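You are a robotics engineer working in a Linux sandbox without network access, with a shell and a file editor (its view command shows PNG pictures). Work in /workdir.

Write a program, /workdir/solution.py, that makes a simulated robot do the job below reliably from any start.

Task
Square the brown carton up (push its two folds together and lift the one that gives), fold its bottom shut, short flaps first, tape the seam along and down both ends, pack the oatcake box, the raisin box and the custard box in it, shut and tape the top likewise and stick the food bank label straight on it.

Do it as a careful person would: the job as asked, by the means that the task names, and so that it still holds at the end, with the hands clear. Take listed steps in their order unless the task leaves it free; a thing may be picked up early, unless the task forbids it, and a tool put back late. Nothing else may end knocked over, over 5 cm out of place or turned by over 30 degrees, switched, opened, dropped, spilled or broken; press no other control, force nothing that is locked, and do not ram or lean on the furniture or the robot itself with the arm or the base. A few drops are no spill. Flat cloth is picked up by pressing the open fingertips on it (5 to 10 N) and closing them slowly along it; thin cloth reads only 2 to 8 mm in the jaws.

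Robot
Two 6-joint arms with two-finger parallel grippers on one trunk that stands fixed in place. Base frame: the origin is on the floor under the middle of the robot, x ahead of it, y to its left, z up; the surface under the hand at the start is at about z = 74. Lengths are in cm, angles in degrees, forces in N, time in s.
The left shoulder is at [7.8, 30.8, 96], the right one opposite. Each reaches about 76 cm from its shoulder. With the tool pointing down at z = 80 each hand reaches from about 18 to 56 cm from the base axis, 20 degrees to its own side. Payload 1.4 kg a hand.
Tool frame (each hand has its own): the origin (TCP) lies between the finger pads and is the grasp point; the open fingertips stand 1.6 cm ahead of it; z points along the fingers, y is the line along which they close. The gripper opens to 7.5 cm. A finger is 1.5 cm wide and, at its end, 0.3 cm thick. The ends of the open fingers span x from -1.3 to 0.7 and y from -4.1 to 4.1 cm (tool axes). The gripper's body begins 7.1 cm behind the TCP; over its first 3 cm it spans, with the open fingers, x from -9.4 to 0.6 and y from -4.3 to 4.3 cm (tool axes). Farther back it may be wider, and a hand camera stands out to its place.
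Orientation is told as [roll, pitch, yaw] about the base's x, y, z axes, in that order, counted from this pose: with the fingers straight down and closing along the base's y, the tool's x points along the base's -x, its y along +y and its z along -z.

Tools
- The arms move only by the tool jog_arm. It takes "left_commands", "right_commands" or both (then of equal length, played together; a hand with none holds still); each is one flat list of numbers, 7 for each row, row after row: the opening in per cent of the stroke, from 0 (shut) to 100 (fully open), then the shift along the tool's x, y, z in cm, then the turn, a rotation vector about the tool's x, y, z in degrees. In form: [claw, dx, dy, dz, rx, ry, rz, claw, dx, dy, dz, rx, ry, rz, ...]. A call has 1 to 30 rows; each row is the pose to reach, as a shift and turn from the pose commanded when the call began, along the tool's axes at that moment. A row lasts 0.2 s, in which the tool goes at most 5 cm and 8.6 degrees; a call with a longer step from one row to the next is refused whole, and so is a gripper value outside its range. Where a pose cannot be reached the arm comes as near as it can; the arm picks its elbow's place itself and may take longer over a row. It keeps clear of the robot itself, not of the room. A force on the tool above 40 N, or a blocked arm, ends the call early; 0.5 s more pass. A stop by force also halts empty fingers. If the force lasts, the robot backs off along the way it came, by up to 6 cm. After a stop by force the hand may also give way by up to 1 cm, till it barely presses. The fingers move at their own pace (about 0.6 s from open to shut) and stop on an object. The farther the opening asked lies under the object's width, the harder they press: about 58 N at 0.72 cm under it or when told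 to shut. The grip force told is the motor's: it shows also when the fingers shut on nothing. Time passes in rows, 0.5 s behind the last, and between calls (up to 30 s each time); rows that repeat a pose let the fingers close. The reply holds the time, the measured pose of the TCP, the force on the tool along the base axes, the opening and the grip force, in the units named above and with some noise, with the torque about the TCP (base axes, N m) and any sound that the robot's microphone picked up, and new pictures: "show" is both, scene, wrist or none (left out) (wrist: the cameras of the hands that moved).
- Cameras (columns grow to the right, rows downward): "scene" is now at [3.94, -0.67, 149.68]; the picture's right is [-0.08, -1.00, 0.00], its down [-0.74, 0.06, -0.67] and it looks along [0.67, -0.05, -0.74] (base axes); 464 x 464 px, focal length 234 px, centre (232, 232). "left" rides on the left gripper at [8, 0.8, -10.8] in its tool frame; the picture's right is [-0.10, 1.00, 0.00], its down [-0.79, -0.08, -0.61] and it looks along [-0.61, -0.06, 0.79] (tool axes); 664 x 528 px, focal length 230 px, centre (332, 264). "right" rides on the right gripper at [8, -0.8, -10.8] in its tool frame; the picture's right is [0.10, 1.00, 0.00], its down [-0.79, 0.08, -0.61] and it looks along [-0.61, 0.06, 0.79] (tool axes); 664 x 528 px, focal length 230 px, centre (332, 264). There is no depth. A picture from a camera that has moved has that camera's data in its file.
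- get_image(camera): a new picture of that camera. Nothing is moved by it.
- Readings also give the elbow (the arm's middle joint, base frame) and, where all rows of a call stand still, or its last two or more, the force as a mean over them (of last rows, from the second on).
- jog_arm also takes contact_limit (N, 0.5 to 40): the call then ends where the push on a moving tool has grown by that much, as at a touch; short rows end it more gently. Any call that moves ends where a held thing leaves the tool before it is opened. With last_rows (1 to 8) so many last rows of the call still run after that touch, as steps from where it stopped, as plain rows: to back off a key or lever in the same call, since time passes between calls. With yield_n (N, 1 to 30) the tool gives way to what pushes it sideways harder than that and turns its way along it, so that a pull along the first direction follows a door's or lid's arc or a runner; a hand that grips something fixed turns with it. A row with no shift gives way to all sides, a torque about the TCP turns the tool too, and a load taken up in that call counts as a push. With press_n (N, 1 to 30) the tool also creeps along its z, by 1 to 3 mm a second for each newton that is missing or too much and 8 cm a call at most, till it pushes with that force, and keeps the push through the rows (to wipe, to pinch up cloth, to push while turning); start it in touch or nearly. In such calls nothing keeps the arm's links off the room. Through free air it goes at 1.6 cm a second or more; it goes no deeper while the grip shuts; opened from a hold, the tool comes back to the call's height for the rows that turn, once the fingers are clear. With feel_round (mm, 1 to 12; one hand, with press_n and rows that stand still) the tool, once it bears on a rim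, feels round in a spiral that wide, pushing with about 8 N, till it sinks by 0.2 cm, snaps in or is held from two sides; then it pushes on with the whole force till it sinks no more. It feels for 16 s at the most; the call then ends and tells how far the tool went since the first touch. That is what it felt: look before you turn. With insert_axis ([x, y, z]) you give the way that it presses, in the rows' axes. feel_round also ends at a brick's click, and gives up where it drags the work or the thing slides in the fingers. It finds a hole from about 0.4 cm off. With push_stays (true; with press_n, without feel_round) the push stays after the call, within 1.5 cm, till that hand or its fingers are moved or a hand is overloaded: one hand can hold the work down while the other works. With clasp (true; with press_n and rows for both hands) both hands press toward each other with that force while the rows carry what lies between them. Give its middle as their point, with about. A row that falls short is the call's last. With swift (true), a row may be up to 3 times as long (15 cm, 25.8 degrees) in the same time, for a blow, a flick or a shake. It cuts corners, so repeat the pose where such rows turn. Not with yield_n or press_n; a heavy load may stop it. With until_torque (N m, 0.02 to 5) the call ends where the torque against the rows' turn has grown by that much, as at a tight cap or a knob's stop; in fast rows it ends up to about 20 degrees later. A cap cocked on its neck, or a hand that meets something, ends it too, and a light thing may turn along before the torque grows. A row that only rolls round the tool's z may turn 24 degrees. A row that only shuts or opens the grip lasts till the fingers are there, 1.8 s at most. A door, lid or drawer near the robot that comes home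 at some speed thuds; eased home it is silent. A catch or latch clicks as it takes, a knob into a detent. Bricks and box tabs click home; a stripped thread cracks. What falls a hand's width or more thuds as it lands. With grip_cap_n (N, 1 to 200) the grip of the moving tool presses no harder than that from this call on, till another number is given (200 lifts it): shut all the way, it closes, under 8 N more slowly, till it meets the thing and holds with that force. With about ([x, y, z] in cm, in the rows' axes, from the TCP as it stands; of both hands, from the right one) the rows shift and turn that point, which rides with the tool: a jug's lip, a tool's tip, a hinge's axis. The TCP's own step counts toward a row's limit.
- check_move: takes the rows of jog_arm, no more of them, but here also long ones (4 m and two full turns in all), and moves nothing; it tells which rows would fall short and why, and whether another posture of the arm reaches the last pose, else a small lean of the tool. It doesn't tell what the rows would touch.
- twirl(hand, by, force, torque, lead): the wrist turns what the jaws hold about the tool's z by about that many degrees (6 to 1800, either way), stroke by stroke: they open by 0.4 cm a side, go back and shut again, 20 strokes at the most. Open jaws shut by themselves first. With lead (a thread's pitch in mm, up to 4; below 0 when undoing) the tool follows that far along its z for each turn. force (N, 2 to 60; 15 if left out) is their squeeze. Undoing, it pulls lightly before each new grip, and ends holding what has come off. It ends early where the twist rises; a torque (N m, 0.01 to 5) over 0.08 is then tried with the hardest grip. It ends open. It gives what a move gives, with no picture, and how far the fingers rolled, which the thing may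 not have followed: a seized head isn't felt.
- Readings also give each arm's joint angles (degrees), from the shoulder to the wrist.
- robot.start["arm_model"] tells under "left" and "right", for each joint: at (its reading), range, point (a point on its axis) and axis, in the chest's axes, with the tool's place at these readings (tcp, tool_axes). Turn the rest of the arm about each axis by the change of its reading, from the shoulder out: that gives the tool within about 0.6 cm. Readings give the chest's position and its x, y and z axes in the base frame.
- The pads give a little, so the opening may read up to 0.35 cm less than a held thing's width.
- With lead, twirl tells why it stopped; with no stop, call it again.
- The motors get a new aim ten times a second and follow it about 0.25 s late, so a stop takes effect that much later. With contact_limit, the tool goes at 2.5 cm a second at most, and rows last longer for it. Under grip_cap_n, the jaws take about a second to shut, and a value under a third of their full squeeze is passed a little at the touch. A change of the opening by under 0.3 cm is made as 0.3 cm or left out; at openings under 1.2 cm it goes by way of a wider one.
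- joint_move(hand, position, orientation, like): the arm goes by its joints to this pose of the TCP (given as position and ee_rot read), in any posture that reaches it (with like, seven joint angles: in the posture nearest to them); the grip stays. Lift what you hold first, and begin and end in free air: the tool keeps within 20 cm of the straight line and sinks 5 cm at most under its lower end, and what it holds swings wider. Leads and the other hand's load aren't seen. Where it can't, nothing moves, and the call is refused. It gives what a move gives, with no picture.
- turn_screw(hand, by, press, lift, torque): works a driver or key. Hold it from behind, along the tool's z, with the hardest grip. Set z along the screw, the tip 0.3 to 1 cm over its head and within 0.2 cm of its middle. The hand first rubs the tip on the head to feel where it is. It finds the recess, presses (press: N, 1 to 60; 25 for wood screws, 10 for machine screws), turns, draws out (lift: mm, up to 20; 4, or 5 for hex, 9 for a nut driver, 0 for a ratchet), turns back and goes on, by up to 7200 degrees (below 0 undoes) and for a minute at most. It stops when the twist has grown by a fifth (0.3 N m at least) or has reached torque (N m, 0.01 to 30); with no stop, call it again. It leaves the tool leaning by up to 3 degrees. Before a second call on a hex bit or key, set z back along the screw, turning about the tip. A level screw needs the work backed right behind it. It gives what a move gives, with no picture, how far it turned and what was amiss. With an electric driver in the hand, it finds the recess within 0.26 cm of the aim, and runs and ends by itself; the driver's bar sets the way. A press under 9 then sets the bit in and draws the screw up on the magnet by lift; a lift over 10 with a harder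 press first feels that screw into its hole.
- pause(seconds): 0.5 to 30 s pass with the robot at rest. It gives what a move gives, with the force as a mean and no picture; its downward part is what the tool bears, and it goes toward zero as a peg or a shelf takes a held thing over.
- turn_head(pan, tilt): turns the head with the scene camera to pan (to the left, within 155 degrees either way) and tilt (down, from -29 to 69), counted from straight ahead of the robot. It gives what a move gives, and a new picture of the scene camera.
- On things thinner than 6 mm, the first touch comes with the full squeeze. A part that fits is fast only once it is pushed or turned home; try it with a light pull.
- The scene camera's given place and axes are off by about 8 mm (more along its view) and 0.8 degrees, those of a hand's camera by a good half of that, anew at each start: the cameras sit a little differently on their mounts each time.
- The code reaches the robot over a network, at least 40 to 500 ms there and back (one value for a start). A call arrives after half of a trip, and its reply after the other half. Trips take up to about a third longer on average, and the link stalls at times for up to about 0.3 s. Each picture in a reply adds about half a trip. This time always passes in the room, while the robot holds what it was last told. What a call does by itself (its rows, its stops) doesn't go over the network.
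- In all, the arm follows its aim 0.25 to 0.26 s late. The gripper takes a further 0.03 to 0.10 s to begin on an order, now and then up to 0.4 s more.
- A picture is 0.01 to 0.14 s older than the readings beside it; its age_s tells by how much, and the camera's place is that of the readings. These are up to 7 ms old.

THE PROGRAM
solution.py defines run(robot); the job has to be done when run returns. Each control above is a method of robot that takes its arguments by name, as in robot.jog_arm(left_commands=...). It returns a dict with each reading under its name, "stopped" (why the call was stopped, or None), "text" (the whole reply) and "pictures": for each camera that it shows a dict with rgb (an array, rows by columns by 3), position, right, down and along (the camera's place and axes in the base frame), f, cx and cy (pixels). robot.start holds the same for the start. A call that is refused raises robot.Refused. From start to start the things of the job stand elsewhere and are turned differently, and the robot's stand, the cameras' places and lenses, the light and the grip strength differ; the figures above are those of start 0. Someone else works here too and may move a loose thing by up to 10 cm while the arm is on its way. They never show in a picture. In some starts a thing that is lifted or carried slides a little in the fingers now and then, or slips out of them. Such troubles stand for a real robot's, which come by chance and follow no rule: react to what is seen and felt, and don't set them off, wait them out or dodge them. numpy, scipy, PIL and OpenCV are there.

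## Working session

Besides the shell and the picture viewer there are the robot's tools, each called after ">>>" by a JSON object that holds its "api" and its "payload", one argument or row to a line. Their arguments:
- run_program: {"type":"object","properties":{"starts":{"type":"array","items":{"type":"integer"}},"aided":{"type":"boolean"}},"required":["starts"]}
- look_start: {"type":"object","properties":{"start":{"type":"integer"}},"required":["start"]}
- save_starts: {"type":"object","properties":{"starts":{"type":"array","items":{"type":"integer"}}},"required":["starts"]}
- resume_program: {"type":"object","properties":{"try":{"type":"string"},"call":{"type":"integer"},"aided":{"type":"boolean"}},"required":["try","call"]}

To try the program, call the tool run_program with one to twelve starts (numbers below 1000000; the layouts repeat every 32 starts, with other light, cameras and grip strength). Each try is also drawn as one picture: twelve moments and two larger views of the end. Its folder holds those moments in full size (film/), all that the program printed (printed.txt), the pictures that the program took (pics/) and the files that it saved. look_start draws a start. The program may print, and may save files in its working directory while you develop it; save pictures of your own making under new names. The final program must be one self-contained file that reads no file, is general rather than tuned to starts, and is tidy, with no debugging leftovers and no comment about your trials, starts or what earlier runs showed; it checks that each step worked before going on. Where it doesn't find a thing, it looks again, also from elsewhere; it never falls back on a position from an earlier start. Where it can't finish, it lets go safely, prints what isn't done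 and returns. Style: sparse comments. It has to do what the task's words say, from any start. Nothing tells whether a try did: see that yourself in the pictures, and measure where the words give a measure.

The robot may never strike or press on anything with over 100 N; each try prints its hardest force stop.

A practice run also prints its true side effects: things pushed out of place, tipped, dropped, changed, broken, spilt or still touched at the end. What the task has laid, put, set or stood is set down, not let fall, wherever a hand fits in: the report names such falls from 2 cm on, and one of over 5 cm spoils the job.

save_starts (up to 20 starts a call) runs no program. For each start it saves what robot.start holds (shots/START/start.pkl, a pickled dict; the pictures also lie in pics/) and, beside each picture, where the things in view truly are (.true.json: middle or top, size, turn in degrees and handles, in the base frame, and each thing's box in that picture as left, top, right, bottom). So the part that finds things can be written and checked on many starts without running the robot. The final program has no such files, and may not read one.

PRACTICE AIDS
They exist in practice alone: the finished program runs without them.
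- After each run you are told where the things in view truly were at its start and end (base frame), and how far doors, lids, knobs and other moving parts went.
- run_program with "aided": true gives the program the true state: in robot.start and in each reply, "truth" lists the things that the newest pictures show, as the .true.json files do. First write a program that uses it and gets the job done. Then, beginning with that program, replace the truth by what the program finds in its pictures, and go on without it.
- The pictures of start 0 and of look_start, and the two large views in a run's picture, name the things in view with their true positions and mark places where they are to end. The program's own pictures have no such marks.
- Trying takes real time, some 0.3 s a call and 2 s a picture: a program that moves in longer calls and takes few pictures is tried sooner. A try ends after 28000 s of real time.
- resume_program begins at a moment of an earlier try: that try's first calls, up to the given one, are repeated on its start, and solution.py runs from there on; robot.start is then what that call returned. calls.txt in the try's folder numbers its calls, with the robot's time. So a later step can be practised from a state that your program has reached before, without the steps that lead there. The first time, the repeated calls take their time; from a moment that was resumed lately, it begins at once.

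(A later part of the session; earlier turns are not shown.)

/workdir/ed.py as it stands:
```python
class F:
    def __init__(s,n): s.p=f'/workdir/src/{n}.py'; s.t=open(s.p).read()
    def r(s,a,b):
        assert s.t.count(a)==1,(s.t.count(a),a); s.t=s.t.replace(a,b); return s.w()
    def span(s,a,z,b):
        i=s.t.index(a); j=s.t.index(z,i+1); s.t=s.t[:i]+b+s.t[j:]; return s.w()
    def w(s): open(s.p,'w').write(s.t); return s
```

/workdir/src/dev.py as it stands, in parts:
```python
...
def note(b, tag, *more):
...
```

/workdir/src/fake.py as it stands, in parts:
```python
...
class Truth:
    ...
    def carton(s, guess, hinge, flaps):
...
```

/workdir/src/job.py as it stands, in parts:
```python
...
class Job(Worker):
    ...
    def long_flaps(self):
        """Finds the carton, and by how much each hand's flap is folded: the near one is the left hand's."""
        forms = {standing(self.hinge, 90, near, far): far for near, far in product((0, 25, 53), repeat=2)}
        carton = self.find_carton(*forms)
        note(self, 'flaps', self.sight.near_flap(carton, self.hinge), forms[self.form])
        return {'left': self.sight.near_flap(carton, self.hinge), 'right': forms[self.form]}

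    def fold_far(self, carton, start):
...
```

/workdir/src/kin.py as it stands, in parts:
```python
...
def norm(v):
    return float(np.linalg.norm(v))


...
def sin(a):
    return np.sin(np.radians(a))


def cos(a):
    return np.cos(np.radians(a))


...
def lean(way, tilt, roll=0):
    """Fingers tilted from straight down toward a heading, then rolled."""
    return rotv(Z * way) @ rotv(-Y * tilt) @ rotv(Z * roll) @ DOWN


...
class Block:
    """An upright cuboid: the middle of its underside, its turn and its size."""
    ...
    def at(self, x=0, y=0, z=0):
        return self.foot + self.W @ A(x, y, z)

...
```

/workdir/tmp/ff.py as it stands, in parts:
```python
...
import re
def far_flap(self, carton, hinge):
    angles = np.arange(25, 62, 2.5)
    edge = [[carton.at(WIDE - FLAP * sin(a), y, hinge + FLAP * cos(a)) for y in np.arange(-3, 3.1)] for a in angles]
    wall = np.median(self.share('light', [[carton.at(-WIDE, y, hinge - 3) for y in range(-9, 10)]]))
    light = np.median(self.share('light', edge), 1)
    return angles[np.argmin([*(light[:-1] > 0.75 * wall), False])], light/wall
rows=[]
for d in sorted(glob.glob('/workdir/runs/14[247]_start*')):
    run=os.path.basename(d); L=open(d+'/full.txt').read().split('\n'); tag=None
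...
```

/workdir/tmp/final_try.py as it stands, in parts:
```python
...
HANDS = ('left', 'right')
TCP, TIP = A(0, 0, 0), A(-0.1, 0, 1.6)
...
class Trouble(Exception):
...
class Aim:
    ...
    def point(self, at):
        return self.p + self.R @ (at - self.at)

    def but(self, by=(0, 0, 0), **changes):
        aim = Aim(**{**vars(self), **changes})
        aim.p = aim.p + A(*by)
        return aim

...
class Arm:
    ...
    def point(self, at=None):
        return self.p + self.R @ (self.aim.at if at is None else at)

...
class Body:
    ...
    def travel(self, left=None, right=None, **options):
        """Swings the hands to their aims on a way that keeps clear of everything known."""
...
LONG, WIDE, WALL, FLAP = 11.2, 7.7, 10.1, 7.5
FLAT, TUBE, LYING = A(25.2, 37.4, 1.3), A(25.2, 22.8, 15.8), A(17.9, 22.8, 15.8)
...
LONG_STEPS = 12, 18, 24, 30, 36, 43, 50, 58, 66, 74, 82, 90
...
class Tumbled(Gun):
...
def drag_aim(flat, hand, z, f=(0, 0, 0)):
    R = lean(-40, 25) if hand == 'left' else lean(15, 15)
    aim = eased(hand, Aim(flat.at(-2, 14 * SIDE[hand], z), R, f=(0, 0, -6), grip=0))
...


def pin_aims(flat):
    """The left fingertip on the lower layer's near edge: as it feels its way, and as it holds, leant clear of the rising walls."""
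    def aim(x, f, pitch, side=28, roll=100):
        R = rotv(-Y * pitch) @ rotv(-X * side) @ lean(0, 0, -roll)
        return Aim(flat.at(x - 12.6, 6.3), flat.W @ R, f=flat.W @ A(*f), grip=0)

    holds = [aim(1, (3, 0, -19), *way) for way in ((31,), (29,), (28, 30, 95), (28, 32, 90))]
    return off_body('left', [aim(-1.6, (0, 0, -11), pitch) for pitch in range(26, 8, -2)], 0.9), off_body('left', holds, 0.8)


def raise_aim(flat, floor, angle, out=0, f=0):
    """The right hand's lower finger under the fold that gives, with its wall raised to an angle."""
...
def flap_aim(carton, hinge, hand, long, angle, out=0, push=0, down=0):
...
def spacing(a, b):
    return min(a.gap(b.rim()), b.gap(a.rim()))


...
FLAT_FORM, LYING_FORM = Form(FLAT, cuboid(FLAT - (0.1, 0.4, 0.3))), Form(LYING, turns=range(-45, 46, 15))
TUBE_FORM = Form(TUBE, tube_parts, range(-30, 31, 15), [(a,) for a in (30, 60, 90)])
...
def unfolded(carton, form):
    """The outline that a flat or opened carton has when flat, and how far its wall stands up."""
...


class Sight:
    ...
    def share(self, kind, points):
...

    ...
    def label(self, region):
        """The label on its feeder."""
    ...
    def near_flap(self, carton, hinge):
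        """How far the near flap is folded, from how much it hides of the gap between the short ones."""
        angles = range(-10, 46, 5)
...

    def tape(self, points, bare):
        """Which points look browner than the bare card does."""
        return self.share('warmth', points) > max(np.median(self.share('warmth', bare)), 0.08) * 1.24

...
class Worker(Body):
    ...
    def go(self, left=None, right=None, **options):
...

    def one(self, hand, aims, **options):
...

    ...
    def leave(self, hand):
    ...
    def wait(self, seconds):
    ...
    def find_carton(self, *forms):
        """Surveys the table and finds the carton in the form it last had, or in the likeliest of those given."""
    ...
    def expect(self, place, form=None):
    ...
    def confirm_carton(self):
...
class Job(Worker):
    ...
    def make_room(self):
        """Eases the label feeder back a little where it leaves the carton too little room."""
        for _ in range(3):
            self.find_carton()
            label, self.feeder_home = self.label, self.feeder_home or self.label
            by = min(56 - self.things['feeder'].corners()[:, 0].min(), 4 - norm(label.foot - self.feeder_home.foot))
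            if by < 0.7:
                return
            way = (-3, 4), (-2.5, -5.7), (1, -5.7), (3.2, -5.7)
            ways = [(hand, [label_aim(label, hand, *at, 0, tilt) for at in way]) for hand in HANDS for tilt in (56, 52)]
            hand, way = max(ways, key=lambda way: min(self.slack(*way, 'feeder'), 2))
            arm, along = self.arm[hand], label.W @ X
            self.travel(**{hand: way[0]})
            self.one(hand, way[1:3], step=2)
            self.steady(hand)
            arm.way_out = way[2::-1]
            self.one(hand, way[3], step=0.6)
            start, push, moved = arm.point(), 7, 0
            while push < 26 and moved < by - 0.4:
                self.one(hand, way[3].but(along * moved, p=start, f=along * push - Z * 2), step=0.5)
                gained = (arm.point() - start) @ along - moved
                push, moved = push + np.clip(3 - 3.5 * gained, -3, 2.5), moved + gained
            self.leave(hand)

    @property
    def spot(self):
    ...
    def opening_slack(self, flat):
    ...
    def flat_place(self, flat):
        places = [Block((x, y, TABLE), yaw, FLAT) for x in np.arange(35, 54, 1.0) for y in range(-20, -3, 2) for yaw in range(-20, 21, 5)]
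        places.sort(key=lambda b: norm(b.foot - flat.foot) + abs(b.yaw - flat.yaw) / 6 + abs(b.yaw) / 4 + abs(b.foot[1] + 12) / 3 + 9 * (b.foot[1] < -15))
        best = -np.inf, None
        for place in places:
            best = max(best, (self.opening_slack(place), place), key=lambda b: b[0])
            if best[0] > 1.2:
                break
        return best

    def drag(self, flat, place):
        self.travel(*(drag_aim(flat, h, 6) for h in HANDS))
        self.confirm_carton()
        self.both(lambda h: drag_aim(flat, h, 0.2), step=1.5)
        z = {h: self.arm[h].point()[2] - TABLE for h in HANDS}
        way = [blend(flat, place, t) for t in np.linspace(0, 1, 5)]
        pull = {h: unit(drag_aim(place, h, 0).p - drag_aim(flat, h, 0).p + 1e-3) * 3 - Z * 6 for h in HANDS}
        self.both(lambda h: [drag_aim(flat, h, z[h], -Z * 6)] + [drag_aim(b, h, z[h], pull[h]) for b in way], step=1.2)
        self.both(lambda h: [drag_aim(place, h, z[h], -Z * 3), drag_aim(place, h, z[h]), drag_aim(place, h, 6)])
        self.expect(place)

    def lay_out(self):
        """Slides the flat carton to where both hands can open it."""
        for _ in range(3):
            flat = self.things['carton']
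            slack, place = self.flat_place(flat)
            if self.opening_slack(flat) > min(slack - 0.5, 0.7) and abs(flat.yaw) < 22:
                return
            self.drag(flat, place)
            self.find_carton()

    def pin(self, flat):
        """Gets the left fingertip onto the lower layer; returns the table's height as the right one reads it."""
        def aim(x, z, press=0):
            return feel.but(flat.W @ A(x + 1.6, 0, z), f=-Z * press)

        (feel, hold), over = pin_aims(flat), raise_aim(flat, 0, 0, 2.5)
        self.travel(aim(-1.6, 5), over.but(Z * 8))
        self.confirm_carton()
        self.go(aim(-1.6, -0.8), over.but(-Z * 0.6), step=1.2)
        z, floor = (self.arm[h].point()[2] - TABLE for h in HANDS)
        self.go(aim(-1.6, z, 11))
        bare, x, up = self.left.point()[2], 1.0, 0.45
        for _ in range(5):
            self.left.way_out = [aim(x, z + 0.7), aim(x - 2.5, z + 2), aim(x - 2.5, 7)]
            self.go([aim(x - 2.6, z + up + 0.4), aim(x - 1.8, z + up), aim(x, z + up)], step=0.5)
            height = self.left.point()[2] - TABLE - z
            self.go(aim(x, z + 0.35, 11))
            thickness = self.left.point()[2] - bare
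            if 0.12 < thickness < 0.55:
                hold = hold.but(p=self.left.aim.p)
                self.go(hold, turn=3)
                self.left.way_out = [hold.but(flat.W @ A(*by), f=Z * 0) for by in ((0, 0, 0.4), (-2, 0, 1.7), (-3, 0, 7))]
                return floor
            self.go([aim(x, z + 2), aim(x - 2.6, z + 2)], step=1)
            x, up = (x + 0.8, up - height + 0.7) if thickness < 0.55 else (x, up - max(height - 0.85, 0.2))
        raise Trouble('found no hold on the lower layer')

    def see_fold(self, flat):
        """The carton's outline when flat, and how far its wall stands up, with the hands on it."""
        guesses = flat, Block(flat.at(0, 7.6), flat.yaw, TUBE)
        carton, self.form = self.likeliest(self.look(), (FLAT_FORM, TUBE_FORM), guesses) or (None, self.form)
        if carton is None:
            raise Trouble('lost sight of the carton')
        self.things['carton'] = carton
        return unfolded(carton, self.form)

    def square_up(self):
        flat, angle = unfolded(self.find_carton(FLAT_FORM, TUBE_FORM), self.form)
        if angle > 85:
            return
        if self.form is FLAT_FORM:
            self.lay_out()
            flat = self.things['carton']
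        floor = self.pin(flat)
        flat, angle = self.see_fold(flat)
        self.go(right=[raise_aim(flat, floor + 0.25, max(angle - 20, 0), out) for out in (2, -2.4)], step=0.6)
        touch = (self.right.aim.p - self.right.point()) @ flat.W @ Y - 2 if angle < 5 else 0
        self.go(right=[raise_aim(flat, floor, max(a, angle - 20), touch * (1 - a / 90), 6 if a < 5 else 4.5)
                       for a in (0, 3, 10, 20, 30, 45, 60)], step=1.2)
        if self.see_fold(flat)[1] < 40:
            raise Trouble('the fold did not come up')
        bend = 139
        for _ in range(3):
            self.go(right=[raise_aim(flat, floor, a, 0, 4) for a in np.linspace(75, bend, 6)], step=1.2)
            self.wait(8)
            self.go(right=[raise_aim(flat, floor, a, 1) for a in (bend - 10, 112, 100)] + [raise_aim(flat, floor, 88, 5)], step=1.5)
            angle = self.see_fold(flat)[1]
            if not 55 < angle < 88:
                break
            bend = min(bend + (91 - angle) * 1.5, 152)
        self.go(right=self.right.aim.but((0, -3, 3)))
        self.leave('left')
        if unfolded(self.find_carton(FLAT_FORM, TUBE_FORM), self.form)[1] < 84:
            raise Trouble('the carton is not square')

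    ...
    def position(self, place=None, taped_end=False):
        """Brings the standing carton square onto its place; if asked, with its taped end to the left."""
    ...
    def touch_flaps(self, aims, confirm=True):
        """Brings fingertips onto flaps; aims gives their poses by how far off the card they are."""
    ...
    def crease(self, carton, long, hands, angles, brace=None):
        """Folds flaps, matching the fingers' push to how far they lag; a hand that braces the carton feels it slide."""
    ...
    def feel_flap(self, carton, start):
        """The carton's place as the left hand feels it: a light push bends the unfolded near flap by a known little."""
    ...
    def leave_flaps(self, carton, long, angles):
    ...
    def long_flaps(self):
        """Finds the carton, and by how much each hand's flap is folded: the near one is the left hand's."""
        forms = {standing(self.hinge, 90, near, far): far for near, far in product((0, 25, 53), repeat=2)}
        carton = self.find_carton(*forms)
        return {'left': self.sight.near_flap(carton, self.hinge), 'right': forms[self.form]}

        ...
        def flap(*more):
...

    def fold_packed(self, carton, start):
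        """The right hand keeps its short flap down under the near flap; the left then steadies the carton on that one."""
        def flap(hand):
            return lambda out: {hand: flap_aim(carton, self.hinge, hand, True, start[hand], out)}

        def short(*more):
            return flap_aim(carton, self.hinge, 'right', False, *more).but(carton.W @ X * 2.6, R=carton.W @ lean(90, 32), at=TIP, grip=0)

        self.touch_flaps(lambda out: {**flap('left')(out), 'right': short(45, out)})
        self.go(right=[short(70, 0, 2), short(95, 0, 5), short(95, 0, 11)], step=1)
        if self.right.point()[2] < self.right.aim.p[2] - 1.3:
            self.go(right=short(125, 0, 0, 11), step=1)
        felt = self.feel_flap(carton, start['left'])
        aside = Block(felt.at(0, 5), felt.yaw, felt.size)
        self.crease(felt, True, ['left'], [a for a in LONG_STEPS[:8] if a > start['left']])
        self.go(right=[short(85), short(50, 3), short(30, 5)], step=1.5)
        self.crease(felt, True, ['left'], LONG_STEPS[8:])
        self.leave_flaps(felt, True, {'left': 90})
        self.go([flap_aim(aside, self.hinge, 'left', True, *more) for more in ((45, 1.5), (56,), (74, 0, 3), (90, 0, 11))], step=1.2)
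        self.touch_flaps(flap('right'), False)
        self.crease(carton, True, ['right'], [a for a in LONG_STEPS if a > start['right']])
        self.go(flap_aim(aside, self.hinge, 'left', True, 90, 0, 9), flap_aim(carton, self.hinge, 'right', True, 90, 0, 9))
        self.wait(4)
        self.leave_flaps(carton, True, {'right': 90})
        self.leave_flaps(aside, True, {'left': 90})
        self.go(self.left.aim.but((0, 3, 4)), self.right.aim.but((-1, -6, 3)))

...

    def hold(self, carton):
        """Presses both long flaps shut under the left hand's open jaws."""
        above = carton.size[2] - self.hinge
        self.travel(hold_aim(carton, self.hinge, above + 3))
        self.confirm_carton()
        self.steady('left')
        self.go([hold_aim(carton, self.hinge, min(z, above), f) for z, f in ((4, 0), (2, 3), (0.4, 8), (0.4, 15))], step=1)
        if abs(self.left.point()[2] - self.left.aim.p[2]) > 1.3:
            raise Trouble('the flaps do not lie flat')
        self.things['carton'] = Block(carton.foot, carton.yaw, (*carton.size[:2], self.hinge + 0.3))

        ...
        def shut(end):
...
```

```bash
cd /workdir && cat runs/14[2457]_start*/full.txt | grep "^\[flaps" | awk '{print $3}' | sort -n | uniq -c | tr '\n' ' '; python3 - <<'E'
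from ed import F
e=F('eyes')
e.r('''    def tape(self, points, bare):''','''    def far_flap(self, carton, hinge):
        """How far the far flap is folded at the most, from where its lit outside ends."""
        angles = np.arange(40, 56, 2.5)
        edge = [[carton.at(WIDE - FLAP * sin(a), y, hinge + FLAP * cos(a)) for y in range(-3, 4)] for a in angles]
        wall = np.median(self.share('light', [[carton.at(-WIDE, y, hinge - 3) for y in range(-9, 10)]]))
        return angles[np.argmin([*(np.median(self.share('light', edge), 1)[1:] > 0.75 * wall), False])]

    def tape(self, points, bare):''')
j=F('job')
j.r('''        note(self, 'flaps', self.sight.near_flap(carton, self.hinge), forms[self.form])
        return {'left': self.sight.near_flap(carton, self.hinge), 'right': forms[self.form]}
''','''        note(self, 'flaps', self.sight.near_flap(carton, self.hinge), forms[self.form], self.sight.far_flap(carton, self.hinge))
        return self.sight.near_flap(carton, self.hinge), min(forms[self.form], self.sight.far_flap(carton, self.hinge))
''')
j.r('''"""Finds the carton, and by how much each hand's flap is folded: the near one is the left hand's."""''','''"""Finds the carton, and by how much its near and its far flap are folded."""''')
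j.span('''    def fold_packed(self, carton, start):''','''    def hold(self, carton):''','''    def fold_near_packed(self, carton, start):
        """The right hand keeps its short flap down till the near flap is over it."""
        def short(*more):
            return flap_aim(carton, self.hinge, 'right', False, *more).but(carton.W @ X * 2.6, R=carton.W @ lean(90, 32), at=TIP, grip=0)

        self.touch_flaps(lambda out: {'left': flap_aim(carton, self.hinge, 'left', True, start, out), 'right': short(45, out)})
        self.go(right=[short(70, 0, 2), short(95, 0, 5), short(95, 0, 11)], step=1)
        note(self, 'anchor')
        if self.right.point()[2] < self.right.aim.p[2] - 1.3:
            self.go(right=short(125, 0, 0, 11), step=1)
        felt = self.feel_flap(carton, start)
        self.crease(felt, True, ['left'], [a for a in LONG_STEPS[:8] if a > start])
        self.go(right=[short(85), short(50, 3), short(30, 5)], step=1.5)
        self.crease(felt, True, ['left'], LONG_STEPS[8:])
        self.go(flap_aim(felt, self.hinge, 'left', True, 90, 0, 10))
        self.wait(4)
        self.leave_flaps(felt, True, {'left': 90})
        self.go(self.left.aim.but((0, 3, 4)))

    def fold_far_packed(self, carton, start):
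        """The left hand steadies the carton on the near flap while the right one folds the far flap."""
        def far(*more):
            return flap_aim(carton, self.hinge, 'right', True, *more)

        def near(*more):
            return flap_aim(aside, self.hinge, 'left', True, *more)

        aside = Block(carton.at(0.4, 5), carton.yaw, carton.size)
        self.touch_flaps(lambda out: {'left': near(45, out), 'right': far(start, out)})
        self.go([near(56), near(74, 0, 3), near(90, 0, 11)], step=1.2)
        self.crease(carton, True, ['right'], [a for a in LONG_STEPS if a > start])
        self.go(near(90, 0, 9), far(90, 0, 9))
        self.wait(4)
        self.leave_flaps(carton, True, {'right': 90})
        self.leave_flaps(aside, True, {'left': 90})
        self.go(self.left.aim.but((0, 3, 4)), self.right.aim.but((-1, -6, 3)))

    def fold_long(self):
        """Folds the long flaps one by one, till both stay more than half shut."""
        for _ in range(6):
            near, far = self.long_flaps()
            if self.packed:
                folds = (self.fold_near_packed, near), (self.fold_far_packed, far)
            else:
                folds = (self.fold_far, far), (self.fold_near, near)
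            fold, angle = next((way for way in folds if way[1] < 41), (None, 0))
            if not fold:
                return
            fold(self.position(), max(angle - 12, 0))
            note(self, 'short')
        raise Trouble('a long flap still stands')

''')
# squaring up
j.span('''    def drag(self, flat, place):''','''        self.confirm_carton()''','''    def drag(self, flat, place, angle):
        self.travel(*(drag_aim(flat, h, 6 + 2 * WIDE * sin(angle)) for h in HANDS))
''')
j.r("drag_aim(place, h, z[h]), drag_aim(place, h, 6)])","drag_aim(place, h, z[h]), drag_aim(place, h, above)])")
j.r("        self.travel(*(drag_aim(flat, h, 6 + 2 * WIDE * sin(angle)) for h in HANDS))","        above = 6 + 2 * WIDE * sin(angle)\n        self.travel(*(drag_aim(flat, h, above) for h in HANDS))")
j.r('''drag_aim(place, h, above)])
        self.expect(place)
''','''drag_aim(place, h, above)])
        self.things['carton'] = Block(place.foot, place.yaw, FLAT + Z * (above - 6))
''')
j.span('''    def lay_out(self):''','''    def pin(self, flat):''','''    def find_fold(self):
        """The carton's outline when flat, and how far its wall stands up."""
        return unfolded(self.find_carton(FLAT_FORM, TUBE_FORM), self.form)

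    def lay_out(self):
        """Slides the carton, while it is still about flat, to where both hands can open it."""
        flat, angle = self.find_fold()
        for _ in range(3 * (angle < 35)):
            slack, place = self.flat_place(flat)
            note(self, 'lay', place.foot, place.yaw, slack, self.opening_slack(flat))
            if self.opening_slack(flat) > min(slack - 0.5, 0.7) and abs(flat.yaw) < 22:
                break
            self.drag(flat, place, angle)
            flat, angle = self.find_fold()
        return flat, angle

''')
j.r('''        """The carton's outline when flat, and how far its wall stands up, with the hands on it."""''','''        """Like find_fold, with the hands staying on the carton."""''')
j.span('''        flat, angle = unfolded(self.find_carton(FLAT_FORM, TUBE_FORM), self.form)
        if angle > 85:''','''        self.go(right=[raise_aim(flat, floor + 0.25''','''        flat, angle = self.lay_out()
        if angle > 85:
            return
        floor = self.pin(flat)
        flat, angle = self.see_fold(flat)
        if angle < 35 and spacing(flat, self.things['feeder']) < -0.9:
            raise Trouble('the carton slid under the label')
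''')
j.r("if unfolded(self.find_carton(FLAT_FORM, TUBE_FORM), self.form)[1] < 84:","if self.find_fold()[1] < 84:")
j.r("4 - norm(label.foot - self.feeder_home.foot))","4.2 - norm(label.foot - self.feeder_home.foot))")
j.span('''            start, push, moved = arm.point(), 7, 0''','''            self.leave(hand)

    @property''','''            start, push, lead, moved = arm.point(), 7, 0, 0
            while push < 26 and moved < by + 0.2 and lead < by + 2:
                self.one(hand, way[3].but(along * lead, p=start, f=along * push - Z * 2), step=0.5)
                moved = (arm.point() - start) @ along
                push, lead = (push + 2, lead + 0.1) if moved < 0.8 else (push, lead + 0.4)
                note(self, 'feeder', 'food bank label', moved, push)
''')
j.r("for x in np.arange(35, 54, 1.0)","for x in np.r_[37:42:0.5, 42:54]")
F('poses').r("for pitch in range(26, 8, -2)], 0.9)","for pitch in range(26, 0, -2)], 0.9)")
E
python3 mk.py until=upend tries=4 loud=pin,lay,raised
```

```text
     32 -5      77 0       7 5       2 10       1 15      66 45 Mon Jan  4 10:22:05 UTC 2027
undefined: set()
```

>>> {"api": "run_program", "payload": {
  "starts": [81,49,113,57,74],
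  "aided": true
}}

```text
start 81: the program ran to its end; ended at 299 s after 125 calls; force stops 0; side effects: none; picture: runs/148_start81/film.png
truly, at the start (base frame, cm): brown carton middle [32.6, -13.0, 74.2], turned -89.0 degrees; oatcake box middle [25.5, 7.2, 76.0], turned -102.0 degrees; brown carton inside top [28.1, -13.1, 81.8], turned -89.0 degrees; raisin box middle [37.7, 6.2, 75.8], turned -94.0 degrees; custard box middle [53.7, 10.7, 76.1], turned 171.0 degrees; food bank label middle [54.4, -7.9, 81.5], turned -88.0 degrees; brown carton left wall middle [32.5, -9.5, 74.8], turned to 2.0 degrees (shut 90.0, open 0.0); brown carton front bottom flap middle [23.7, -13.1, 74.2], turned to 0.0 degrees (shut 90.0, open 0.0); brown carton left bottom flap middle [24.0, -9.6, 74.8], turned to 0.0 degrees (shut 90.0, open 0.0); brown carton back wall middle [32.8, -28.0, 75.1], turned to 178.0 degrees (shut 90.0, open 0.0); brown carton back bottom flap middle [24.0, -28.1, 75.1], turned to 0.0 degrees (shut 90.0, open 0.0); brown carton left top flap middle [41.0, -9.3, 74.8], turned to 0.0 degrees (shut 90.0, open 0.0); brown carton front top flap middle [41.5, -12.8, 74.2], turned to 0.0 degrees (shut 90.0, open 0.0); brown carton back top flap middle [41.7, -27.8, 75.1], turned to 0.0 degrees (shut 90.0, open 0.0); label feeder middle [57.0, -7.8, 77.7], turned -88.0 degrees
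truly, at the end (base frame, cm): brown carton middle [31.3, 0.6, 86.6], turned -89.0 degrees; raisin box middle [43.3, 39.0, 75.8], turned -87.0 degrees; food bank label middle [59.4, -7.7, 81.5], turned -86.0 degrees; red tape gun middle [42.3, -56.1, 76.9], turned 12.0 degrees; brown carton left bottom flap middle [38.8, 11.4, 95.1], turned to 1.0 degrees (shut 90.0, open 0.0); brown carton left wall middle [38.8, 11.4, 86.6], turned to 86.1 degrees (shut 90.0, open 0.0)
truly, parts that move: brown carton left wall turns from 90 (shut) to 0 (open) degrees: 2 at the start, 2 to 135 on the way, 86.1 at the end; brown carton front bottom flap turns from 90 (shut) to 0 (open) degrees: 0 at the start, -0.6 to 0.1 on the way, 0.1 at the end; brown carton left bottom flap turns from 90 (shut) to 0 (open) degrees: 0 at the start, 0 to 1 on the way, 1 at the end; brown carton back wall turns from 90 (shut) to 0 (open) degrees: 178 at the start, 45 to 178 on the way, 93.9 at the end; brown carton back bottom flap turns from 90 (shut) to 0 (open) degrees: 0 at the start, -6.2 to 1.5 on the way, 1.5 at the end; brown carton left top flap turns from 90 (shut) to 0 (open) degrees: 0 at the start, 0 to 0 on the way, 0 at the end; brown carton front top flap turns from 90 (shut) to 0 (open) degrees: 0 at the start, 0 to 3.7 on the way, 1.8 at the end; brown carton back top flap turns from 90 (shut) to 0 (open) degrees: 0 at the start, 0 to 0 on the way, 0 at the end
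[lay t139] [41.5 -16.  74. ] 5 0.33 -4.23 
[lay t166] [40.5 -16.  74. ] 0 0.23 -3.45 
[lay t190] [40.5 -16.  74. ] 0 0.25 0.18 
[pin t213] 0.46 0.22 Le[-0.4 0.2 -0.2] Re[-0.2 0.1 1. ] lw=2
  ! t215 left hand out of reach, approached as far as the arm can: row 6 (row 6: the arm would meet the robot's body; short by 0.3 cm and 0.0 degrees)
[raised t224] Le[-0.4 0.8 -0.4] Re[-1.3 0.7 0.1] lw=61
END upend 293.4

start 49: the program ran to its end; ended at 366 s after 191 calls; force stops 4, the hardest at 40 N; side effects: none; picture: runs/148_start49/film.png
truly, at the start (base frame, cm): oatcake box middle [25.5, 7.2, 76.0], turned -102.0 degrees; brown carton inside top [28.1, -13.1, 81.8], turned -89.0 degrees; raisin box middle [37.7, 6.2, 75.8], turned -94.0 degrees; custard box middle [53.7, 10.7, 76.1], turned 171.0 degrees; food bank label middle [54.4, -7.9, 81.5], turned -88.0 degrees; brown carton back wall middle [32.8, -28.0, 75.1], turned to 178.0 degrees (shut 90.0, open 0.0); brown carton back top flap middle [41.7, -27.8, 75.1], turned to 0.0 degrees (shut 90.0, open 0.0); brown carton left wall middle [32.5, -9.5, 74.8], turned to 2.0 degrees (shut 90.0, open 0.0); brown carton front top flap middle [41.5, -12.8, 74.2], turned to 0.0 degrees (shut 90.0, open 0.0); brown carton back bottom flap middle [24.0, -28.1, 75.1], turned to 0.0 degrees (shut 90.0, open 0.0); brown carton left top flap middle [41.0, -9.3, 74.8], turned to 0.0 degrees (shut 90.0, open 0.0); brown carton front bottom flap middle [23.7, -13.1, 74.2], turned to 0.0 degrees (shut 90.0, open 0.0); brown carton left bottom flap middle [24.0, -9.6, 74.8], turned to 0.0 degrees (shut 90.0, open 0.0); label feeder middle [57.0, -7.8, 77.7], turned -88.0 degrees; red tape gun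 middle [42.3, -56.1, 76.9], turned 12.0 degrees
truly, at the end (base frame, cm): brown carton middle [39.0, -0.1, 74.2], turned -91.0 degrees; oatcake box middle [31.4, 30.0, 76.0], turned 2.0 degrees; brown carton inside top [34.5, 0.0, 81.8], turned -91.0 degrees; raisin box middle [43.1, 38.3, 75.8], turned -88.0 degrees; food bank label middle [58.0, -7.8, 81.5], turned -86.0 degrees; brown carton left bottom flap middle [30.6, 3.6, 75.0], turned to -1.0 degrees (shut 90.0, open 0.0); brown carton left wall middle [39.0, 3.4, 74.9], turned to 2.7 degrees (shut 90.0, open 0.0); brown carton right bottom flap middle [30.0, -18.4, 74.6], turned to 0.9 degrees (shut 90.0, open 0.0); brown carton back wall middle [38.6, -15.1, 75.3], turned to 177.3 degrees (shut 90.0, open 0.0); brown carton back bottom flap middle [29.7, -14.9, 75.3], turned to -0.5 degrees (shut 90.0, open 0.0); brown carton front bottom flap middle [30.1, 0.1, 74.3], turned to 1.1 degrees (shut 90.0, open 0.0); brown carton back top flap middle [47.4, -15.3, 75.9], turned to -9.9 degrees (shut 90.0, open 0.0); brown carton left top flap middle [47.5, 3.2, 75.0], turned to -0.7 degrees (shut 90.0, open 0.0); brown carton front top flap middle [47.8, -0.3, 74.2], turned to 1.0 degrees (shut 90.0, open 0.0); label feeder middle [60.6, -7.6, 77.7], turned -86.0 degrees; red tape gun middle [42.3, -56.1, 76.9], turned 12.0 degrees
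truly, parts that move: brown carton back wall turns from 90 (shut) to 0 (open) degrees: 178 at the start, 161 to 178 on the way, 177.3 at the end; brown carton back top flap turns from 90 (shut) to 0 (open) degrees: 0 at the start, -11.1 to 0 on the way, -9.9 at the end; brown carton left wall turns from 90 (shut) to 0 (open) degrees: 2 at the start, 2 to 19 on the way, 2.7 at the end; brown carton front top flap turns from 90 (shut) to 0 (open) degrees: 0 at the start, 0 to 1 on the way, 1 at the end; brown carton back bottom flap turns from 90 (shut) to 0 (open) degrees: 0 at the start, -0.6 to 0 on the way, -0.5 at the end; brown carton left top flap turns from 90 (shut) to 0 (open) degrees: 0 at the start, -1.2 to 0.1 on the way, -0.7 at the end; brown carton front bottom flap turns from 90 (shut) to 0 (open) degrees: 0 at the start, 0 to 1.5 on the way, 1.1 at the end; brown carton left bottom flap turns from 90 (shut) to 0 (open) degrees: 0 at the start, -1 to 0.4 on the way, -1 at the end
  ! t97 stopped in row 1 (right hand): the force on the tool passed its limit at 40 N (the readings are from after the stop); the commanded pose is now the measured one
make_room: an arm was stopped
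  ! t123 stopped in row 1 (right hand): the force on the tool passed its limit at 40 N (the readings are from after the stop); the commanded pose is now the measured one
make_room: an arm was stopped
[lay t160] [38.5 -16.  74. ] 0 -1.53 -4.60 
[lay t180] [38.5 -16.  74. ] 0 -1.53 -1.70 
[pin t197] 0.45 0.25 Le[-0.3 0.2 -0.1] Re[0.1 -0.  0.9] lw=2
  ! t199 left hand out of reach, approached as far as the arm can: row 6 (row 6: the arm would meet the robot's body; short by 1.0 cm and 3.0 degrees)
[raised t207] Le[-0.4 1. -0.5] Re[0.2 1.1 -0.2] btf=-2 lw=19
square_up: the fold did not come up
[lay t221] [37.5 -10.  74. ] -5 -1.78 -4.00 
[lay t240] [37.5 -10.  74. ] -5 -1.78 -2.36 
[lay t258] [38.5 -16.  74. ] 0 -1.53 -3.94 
[pin t291] 0.52 0.28 Le[-0.3 0.3 -0.2] Re[0.1 0.1 0.9] btf=-8 lw=3
  ! t292 left hand out of reach, approached as far as the arm can: row 6 (row 6: the arm would meet the robot's body; short by 0.9 cm and 2.0 degrees)
[raised t300] Le[-0.4 0.9 -0.4] Re[0.3 1.1 -0.3] btf=-11 lw=19
square_up: the fold did not come up
[lay t314] [37.5 -8. 74. ] -5 -1.89 -4.00 
[lay t332] [37.5 -6. 74. ] -10 -1.56 -3.05 
  ! t341 stopped in row 4 (right hand): the force on the tool passed its limit at 40 N (the readings are from after the stop); the commanded pose is now the measured one
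square_up: an arm was stopped
[lay t349] [38. -8. 74.] -5 -1.47 -3.02 
  ! t358 stopped in row 4 (right hand): the force on the tool passed its limit at 40 N (the readings are from after the stop); the commanded pose is now the measured one
square_up: an arm was stopped
TROUBLE square an arm was stopped 362.6
END square 362.6

start 113: the program ran to its end; ended at 433 s after 201 calls; force stops 0; side effects: none; picture: runs/148_start113/film.png
truly, at the start (base frame, cm): oatcake box middle [25.5, 7.2, 76.0], turned -102.0 degrees; brown carton inside top [28.1, -13.1, 81.8], turned -89.0 degrees; raisin box middle [37.7, 6.2, 75.8], turned -94.0 degrees; custard box middle [53.7, 10.7, 76.1], turned 171.0 degrees; food bank label middle [54.4, -7.9, 81.5], turned -88.0 degrees; brown carton back wall middle [32.8, -28.0, 75.1], turned to 178.0 degrees (shut 90.0, open 0.0); brown carton back top flap middle [41.7, -27.8, 75.1], turned to 0.0 degrees (shut 90.0, open 0.0); brown carton back bottom flap middle [24.0, -28.1, 75.1], turned to 0.0 degrees (shut 90.0, open 0.0); brown carton left wall middle [32.5, -9.5, 74.8], turned to 2.0 degrees (shut 90.0, open 0.0); brown carton front top flap middle [41.5, -12.8, 74.2], turned to 0.0 degrees (shut 90.0, open 0.0); brown carton front bottom flap middle [23.7, -13.1, 74.2], turned to 0.0 degrees (shut 90.0, open 0.0); brown carton left top flap middle [41.0, -9.3, 74.8], turned to 0.0 degrees (shut 90.0, open 0.0); brown carton left bottom flap middle [24.0, -9.6, 74.8], turned to 0.0 degrees (shut 90.0, open 0.0); label feeder middle [57.0, -7.8, 77.7], turned -88.0 degrees; red tape gun middle [42.3, -56.1, 76.9], turned 12.0 degrees
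truly, at the end (base frame, cm): brown carton middle [43.0, 0.7, 74.2], turned -104.0 degrees; oatcake box middle [31.4, 30.5, 76.0], turned 2.0 degrees; brown carton inside top [38.7, 1.8, 81.9], turned -104.0 degrees; raisin box middle [43.1, 39.0, 75.8], turned -88.0 degrees; custard box middle [31.0, 39.6, 76.1], turned -178.0 degrees; food bank label middle [58.3, -7.8, 81.5], turned -88.0 degrees; brown carton front bottom flap middle [34.4, 2.9, 74.2], turned to -0.0 degrees (shut 90.0, open 0.0); brown carton left bottom flap middle [35.7, 6.2, 74.8], turned to 0.4 degrees (shut 90.0, open 0.0); brown carton right bottom flap middle [30.2, -15.1, 74.5], turned to 0.3 degrees (shut 90.0, open 0.0); brown carton left wall middle [43.9, 4.1, 74.8], turned to 2.0 degrees (shut 90.0, open 0.0); brown carton right wall middle [38.4, -17.3, 74.4], turned to 2.0 degrees (shut 90.0, open 0.0); brown carton back bottom flap middle [30.7, -11.6, 75.1], turned to 0.0 degrees (shut 90.0, open 0.0); brown carton back wall middle [39.3, -13.8, 75.1], turned to 178.0 degrees (shut 90.0, open 0.0); brown carton right top flap middle [46.6, -19.4, 74.4], turned to 0.0 degrees (shut 90.0, open 0.0); brown carton back top flap middle [47.9, -16.0, 75.1], turned to 0.0 degrees (shut 90.0, open 0.0); brown carton left top flap middle [52.1, 2.0, 74.8], turned to 0.0 degrees (shut 90.0, open 0.0)
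truly, parts that move: brown carton back wall turns from 90 (shut) to 0 (open) degrees: 178 at the start, 178 to 178 on the way, 178 at the end; brown carton back top flap turns from 90 (shut) to 0 (open) degrees: 0 at the start, 0 to 0 on the way, 0 at the end; brown carton back bottom flap turns from 90 (shut) to 0 (open) degrees: 0 at the start, 0 to 0 on the way, 0 at the end; brown carton left wall turns from 90 (shut) to 0 (open) degrees: 2 at the start, 2 to 2 on the way, 2 at the end; brown carton front top flap turns from 90 (shut) to 0 (open) degrees: 0 at the start, 0 to 0 on the way, 0 at the end; brown carton front bottom flap turns from 90 (shut) to 0 (open) degrees: 0 at the start, 0 to 0 on the way, -0 at the end; brown carton left top flap turns from 90 (shut) to 0 (open) degrees: 0 at the start, 0 to 0 on the way, 0 at the end; brown carton left bottom flap turns from 90 (shut) to 0 (open) degrees: 0 at the start, 0 to 0.5 on the way, 0.4 at the end
[lay t108] [38.5 -6. 74. ] -10 -0.71 -4.47 
[lay t130] [39. -4. 74.] -5 -0.82 -1.10 
  ! t142 right hand out of reach, approached as far as the arm can: row 7 (row 7: the arm would meet the robot's body; short by 0.7 cm and 0.0 degrees)
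[pin t149] 1.20 0.96 Le[-0.1 0.2 0.6] Re[-0.1 0.1 1.8] lw=2
[pin t155] 0.74 -0.08 Le[-1.3 1.8 -0.4] Re[-0.1 0.1 1.8] lw=2
[pin t161] 0.73 -0.08 Le[-1.3 1.6 -0.4] Re[-0.1 0.1 1.8] lw=2
[pin t168] 0.69 -0.07 Le[-1.2 1.6 -0.4] Re[-0.1 0.1 1.8] lw=2
[pin t174] 0.67 -0.11 Le[-1.2 1.6 -0.5] Re[-0.1 0.1 1.8] lw=2
square_up: found no hold on the lower layer
[lay t188] [38.5 -6. 74. ] -10 -0.71 -4.00 
[lay t206] [38.5 -6. 74. ] -10 -0.71 -1.28 
[lay t224] [39. -4. 74.] -5 -0.82 -0.75 
  ! t237 right hand out of reach, approached as far as the arm can: row 7 (row 7: the arm would meet the robot's body; short by 1.0 cm and 0.0 degrees)
[pin t243] 1.79 -0.09 Le[-1.8 2.2 -0.5] Re[-0.2 0.  2.1] lw=2
[pin t250] 0.63 0.05 Le[-2.1 2.5 -0.4] Re[-0.2 0.  2.1] lw=2
[pin t257] 0.74 0.06 Le[-2.1 2.6 -0.4] Re[-0.2 0.  2.1] lw=2
[pin t263] 0.77 0.05 Le[-2.1 2.4 -0.4] Re[-0.2 0.  2.1] lw=2
[pin t270] 0.59 -0.04 Le[-2.  2.3 -0.5] Re[-0.2 0.  2.1] lw=2
square_up: found no hold on the lower layer
[lay t284] [39. -4. 74.] -5 -0.82 -4.00 
[lay t302] [39. -4. 74.] -5 -0.82 -1.07 
[pin t321] 1.83 -0.12 Le[-2.  2.3 -0.5] Re[-0.2 0.1 1.1] lw=2
[pin t327] 0.57 -0.09 Le[-2.  2.3 -0.5] Re[-0.2 0.1 1.1] lw=2
[pin t334] 0.78 -0.03 Le[-2.2 2.5 -0.4] Re[-0.2 0.1 1.1] lw=2
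[pin t341] 0.70 -0.11 Le[-2.4 2.5 -0.5] Re[-0.2 0.1 1.1] lw=2
[pin t348] 0.67 -0.01 Le[-2.4 2.4 -0.4] Re[-0.2 0.1 1.1] lw=2
square_up: found no hold on the lower layer
[lay t360] [38.5 -6. 74. ] -10 -0.71 -4.00 
[lay t378] [38.5 -6. 74. ] -10 -0.71 -0.95 
[pin t396] 1.85 -0.09 Le[-1.8 2.2 -0.5] Re[0. -0. 1.] lw=2
[pin t403] 0.70 -0.05 Le[-2.2 2.6 -0.5] Re[0. -0. 1.] lw=2
[pin t409] 0.56 -0.12 Le[-2.1 2.4 -0.5] Re[0. -0. 1.] lw=2
[pin t416] 0.82 0.11 Le[-2.1 2.5 -0.3] Re[0. -0. 1.] lw=2
[pin t423] 0.59 -0.10 Le[-2.1 2.5 -0.5] Re[0. -0. 1.] lw=2
square_up: found no hold on the lower layer
TROUBLE square found no hold on the lower layer 429.8
END square 429.8

start 57: the program ran to its end; ended at 247 s after 120 calls; force stops 1, the hardest at 40 N; side effects: none; picture: runs/148_start57/film.png
truly, at the start (base frame, cm): brown carton middle [34.1, -6.2, 74.2], turned -88.0 degrees; oatcake box middle [24.9, 30.9, 76.0], turned -91.0 degrees; brown carton inside top [29.7, -6.4, 81.8], turned -88.0 degrees; raisin box middle [32.0, 16.7, 75.8], turned 126.0 degrees; custard box middle [48.7, 24.4, 76.1], turned -117.0 degrees; food bank label middle [57.3, 0.2, 81.5], turned -92.0 degrees; brown carton left wall middle [34.0, -2.7, 74.8], turned to 2.0 degrees (shut 90.0, open 0.0); brown carton front bottom flap middle [25.3, -6.5, 74.2], turned to 0.0 degrees (shut 90.0, open 0.0); brown carton back wall middle [34.6, -21.2, 75.1], turned to 178.0 degrees (shut 90.0, open 0.0); brown carton left bottom flap middle [25.5, -3.0, 74.8], turned to 0.0 degrees (shut 90.0, open 0.0); brown carton back bottom flap middle [25.7, -21.5, 75.1], turned to 0.0 degrees (shut 90.0, open 0.0); brown carton front top flap middle [43.0, -6.0, 74.2], turned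 to 0.0 degrees (shut 90.0, open 0.0); brown carton left top flap middle [42.5, -2.5, 74.8], turned to 0.0 degrees (shut 90.0, open 0.0); brown carton back top flap middle [43.5, -20.9, 75.1], turned to 0.0 degrees (shut 90.0, open 0.0); label feeder middle [59.9, 0.1, 77.7], turned -92.0 degrees; red tape gun middle [41.3, -41.1, 76.9], turned 25.0 degrees
truly, at the end (base frame, cm): brown carton middle [31.7, 3.4, 86.6], turned -91.0 degrees; raisin box middle [46.1, 55.0, 75.8], turned 178.0 degrees; food bank label middle [61.6, 0.0, 81.5], turned -93.0 degrees; red tape gun middle [41.3, -41.1, 76.9], turned 25.0 degrees; brown carton left bottom flap middle [39.5, 14.1, 95.1], turned to 0.4 degrees (shut 90.0, open 0.0); brown carton left wall middle [39.5, 14.1, 86.6], turned to 87.0 degrees (shut 90.0, open 0.0)
truly, parts that move: brown carton left wall turns from 90 (shut) to 0 (open) degrees: 2 at the start, 2 to 135 on the way, 87 at the end; brown carton front bottom flap turns from 90 (shut) to 0 (open) degrees: 0 at the start, -1.1 to 0.5 on the way, 0.5 at the end; brown carton back wall turns from 90 (shut) to 0 (open) degrees: 178 at the start, 45 to 178 on the way, 93 at the end; brown carton left bottom flap turns from 90 (shut) to 0 (open) degrees: 0 at the start, 0 to 0.4 on the way, 0.4 at the end; brown carton back bottom flap turns from 90 (shut) to 0 (open) degrees: 0 at the start, -9.2 to 1.4 on the way, 1.4 at the end; brown carton front top flap turns from 90 (shut) to 0 (open) degrees: 0 at the start, 0 to 5.1 on the way, 1.3 at the end; brown carton left top flap turns from 90 (shut) to 0 (open) degrees: 0 at the start, 0 to 0 on the way, 0 at the end; brown carton back top flap turns from 90 (shut) to 0 (open) degrees: 0 at the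 start, 0 to 0 on the way, 0 at the end
[lay t106] [41. -6. 74.] -5 0.98 -3.02 
  ! t119 stopped in row 4 (right hand): the force on the tool passed its limit at 40 N (the readings are from after the stop); the commanded pose is now the measured one
square_up: an arm was stopped
[lay t128] [41. -6. 74.] -5 0.98 -3.00 
[lay t150] [41. -6. 74.] -5 0.98 0.81 
[pin t171] 0.52 0.26 Le[-0.5 -0.1 -0.1] Re[-0.2 0.1 0.5] lw=2
[raised t180] Le[-0.7 0.2 -0.4] Re[-1.1 0.8 -0. ] lw=60
END upend 243.0

start 74: the program ran to its end; ended at 201 s after 92 calls; force stops 0; side effects: none; picture: runs/148_start74/film.png
truly, at the start (base frame, cm): brown carton middle [40.7, -6.7, 74.2], turned -90.0 degrees; oatcake box middle [32.1, 23.4, 76.0], turned 75.0 degrees; brown carton inside top [36.2, -6.7, 81.8], turned -90.0 degrees; raisin box middle [49.0, 11.6, 75.8], turned -51.0 degrees; custard box middle [62.6, 16.8, 76.1], turned 4.0 degrees; food bank label middle [64.0, 5.0, 81.5], turned -90.0 degrees; brown carton front bottom flap middle [31.8, -6.7, 74.2], turned to 0.0 degrees (shut 90.0, open 0.0); brown carton left bottom flap middle [32.2, -3.2, 74.8], turned to 0.0 degrees (shut 90.0, open 0.0); brown carton back bottom flap middle [31.7, -21.7, 75.1], turned to 0.0 degrees (shut 90.0, open 0.0); brown carton left wall middle [40.7, -3.2, 74.8], turned to 2.0 degrees (shut 90.0, open 0.0); brown carton back wall middle [40.6, -21.7, 75.1], turned to 178.0 degrees (shut 90.0, open 0.0); brown carton front top flap middle [49.5, -6.7, 74.2], turned to 0.0 degrees (shut 90.0, open 0.0); brown carton left top flap middle [49.2, -3.2, 74.8], turned to 0.0 degrees (shut 90.0, open 0.0); brown carton back top flap middle [49.5, -21.7, 75.1], turned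 to 0.0 degrees (shut 90.0, open 0.0); red tape gun middle [48.4, -44.6, 76.9], turned 10.0 degrees; label feeder middle [66.6, 5.0, 77.7], turned -90.0 degrees
truly, at the end (base frame, cm): brown carton middle [31.9, 0.4, 86.6], turned -90.0 degrees; raisin box middle [27.6, 32.5, 75.8], turned -91.0 degrees; food bank label middle [64.0, 5.0, 81.5], turned -90.0 degrees; red tape gun middle [48.4, -44.6, 76.9], turned 10.0 degrees; brown carton left bottom flap middle [39.5, 11.0, 95.1], turned to 0.2 degrees (shut 90.0, open 0.0)
truly, parts that move: brown carton front bottom flap turns from 90 (shut) to 0 (open) degrees: 0 at the start, -2.4 to 0 on the way, -0 at the end; brown carton left bottom flap turns from 90 (shut) to 0 (open) degrees: 0 at the start, 0 to 0.2 on the way, 0.2 at the end; brown carton back bottom flap turns from 90 (shut) to 0 (open) degrees: 0 at the start, -2.7 to 3.2 on the way, 1.5 at the end; brown carton left wall turns from 90 (shut) to 0 (open) degrees: 2 at the start, 2 to 135 on the way, 84.8 at the end; brown carton back wall turns from 90 (shut) to 0 (open) degrees: 178 at the start, 45 to 178 on the way, 95.2 at the end; brown carton front top flap turns from 90 (shut) to 0 (open) degrees: 0 at the start, 0 to 2.3 on the way, 1.6 at the end; brown carton left top flap turns from 90 (shut) to 0 (open) degrees: 0 at the start, 0 to 0 on the way, 0 at the end; brown carton back top flap turns from 90 (shut) to 0 (open) degrees: 0 at the start, 0 to 0 on the way, -0 at the end
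[lay t86] [44. -14. 74.] 5 1.25 0.37 
[lay t105] [44. -14. 74.] 5 1.25 1.23 
[pin t121] 0.43 0.23 Le[-0.3 0.3 -0.3] Re[-0.1 0.2 1.2] lw=2
[raised t131] Le[-0.4 0.7 -0.7] Re[-1.6 1.1 -0.1] fbf=-2 lw=64
END upend 195.8
```

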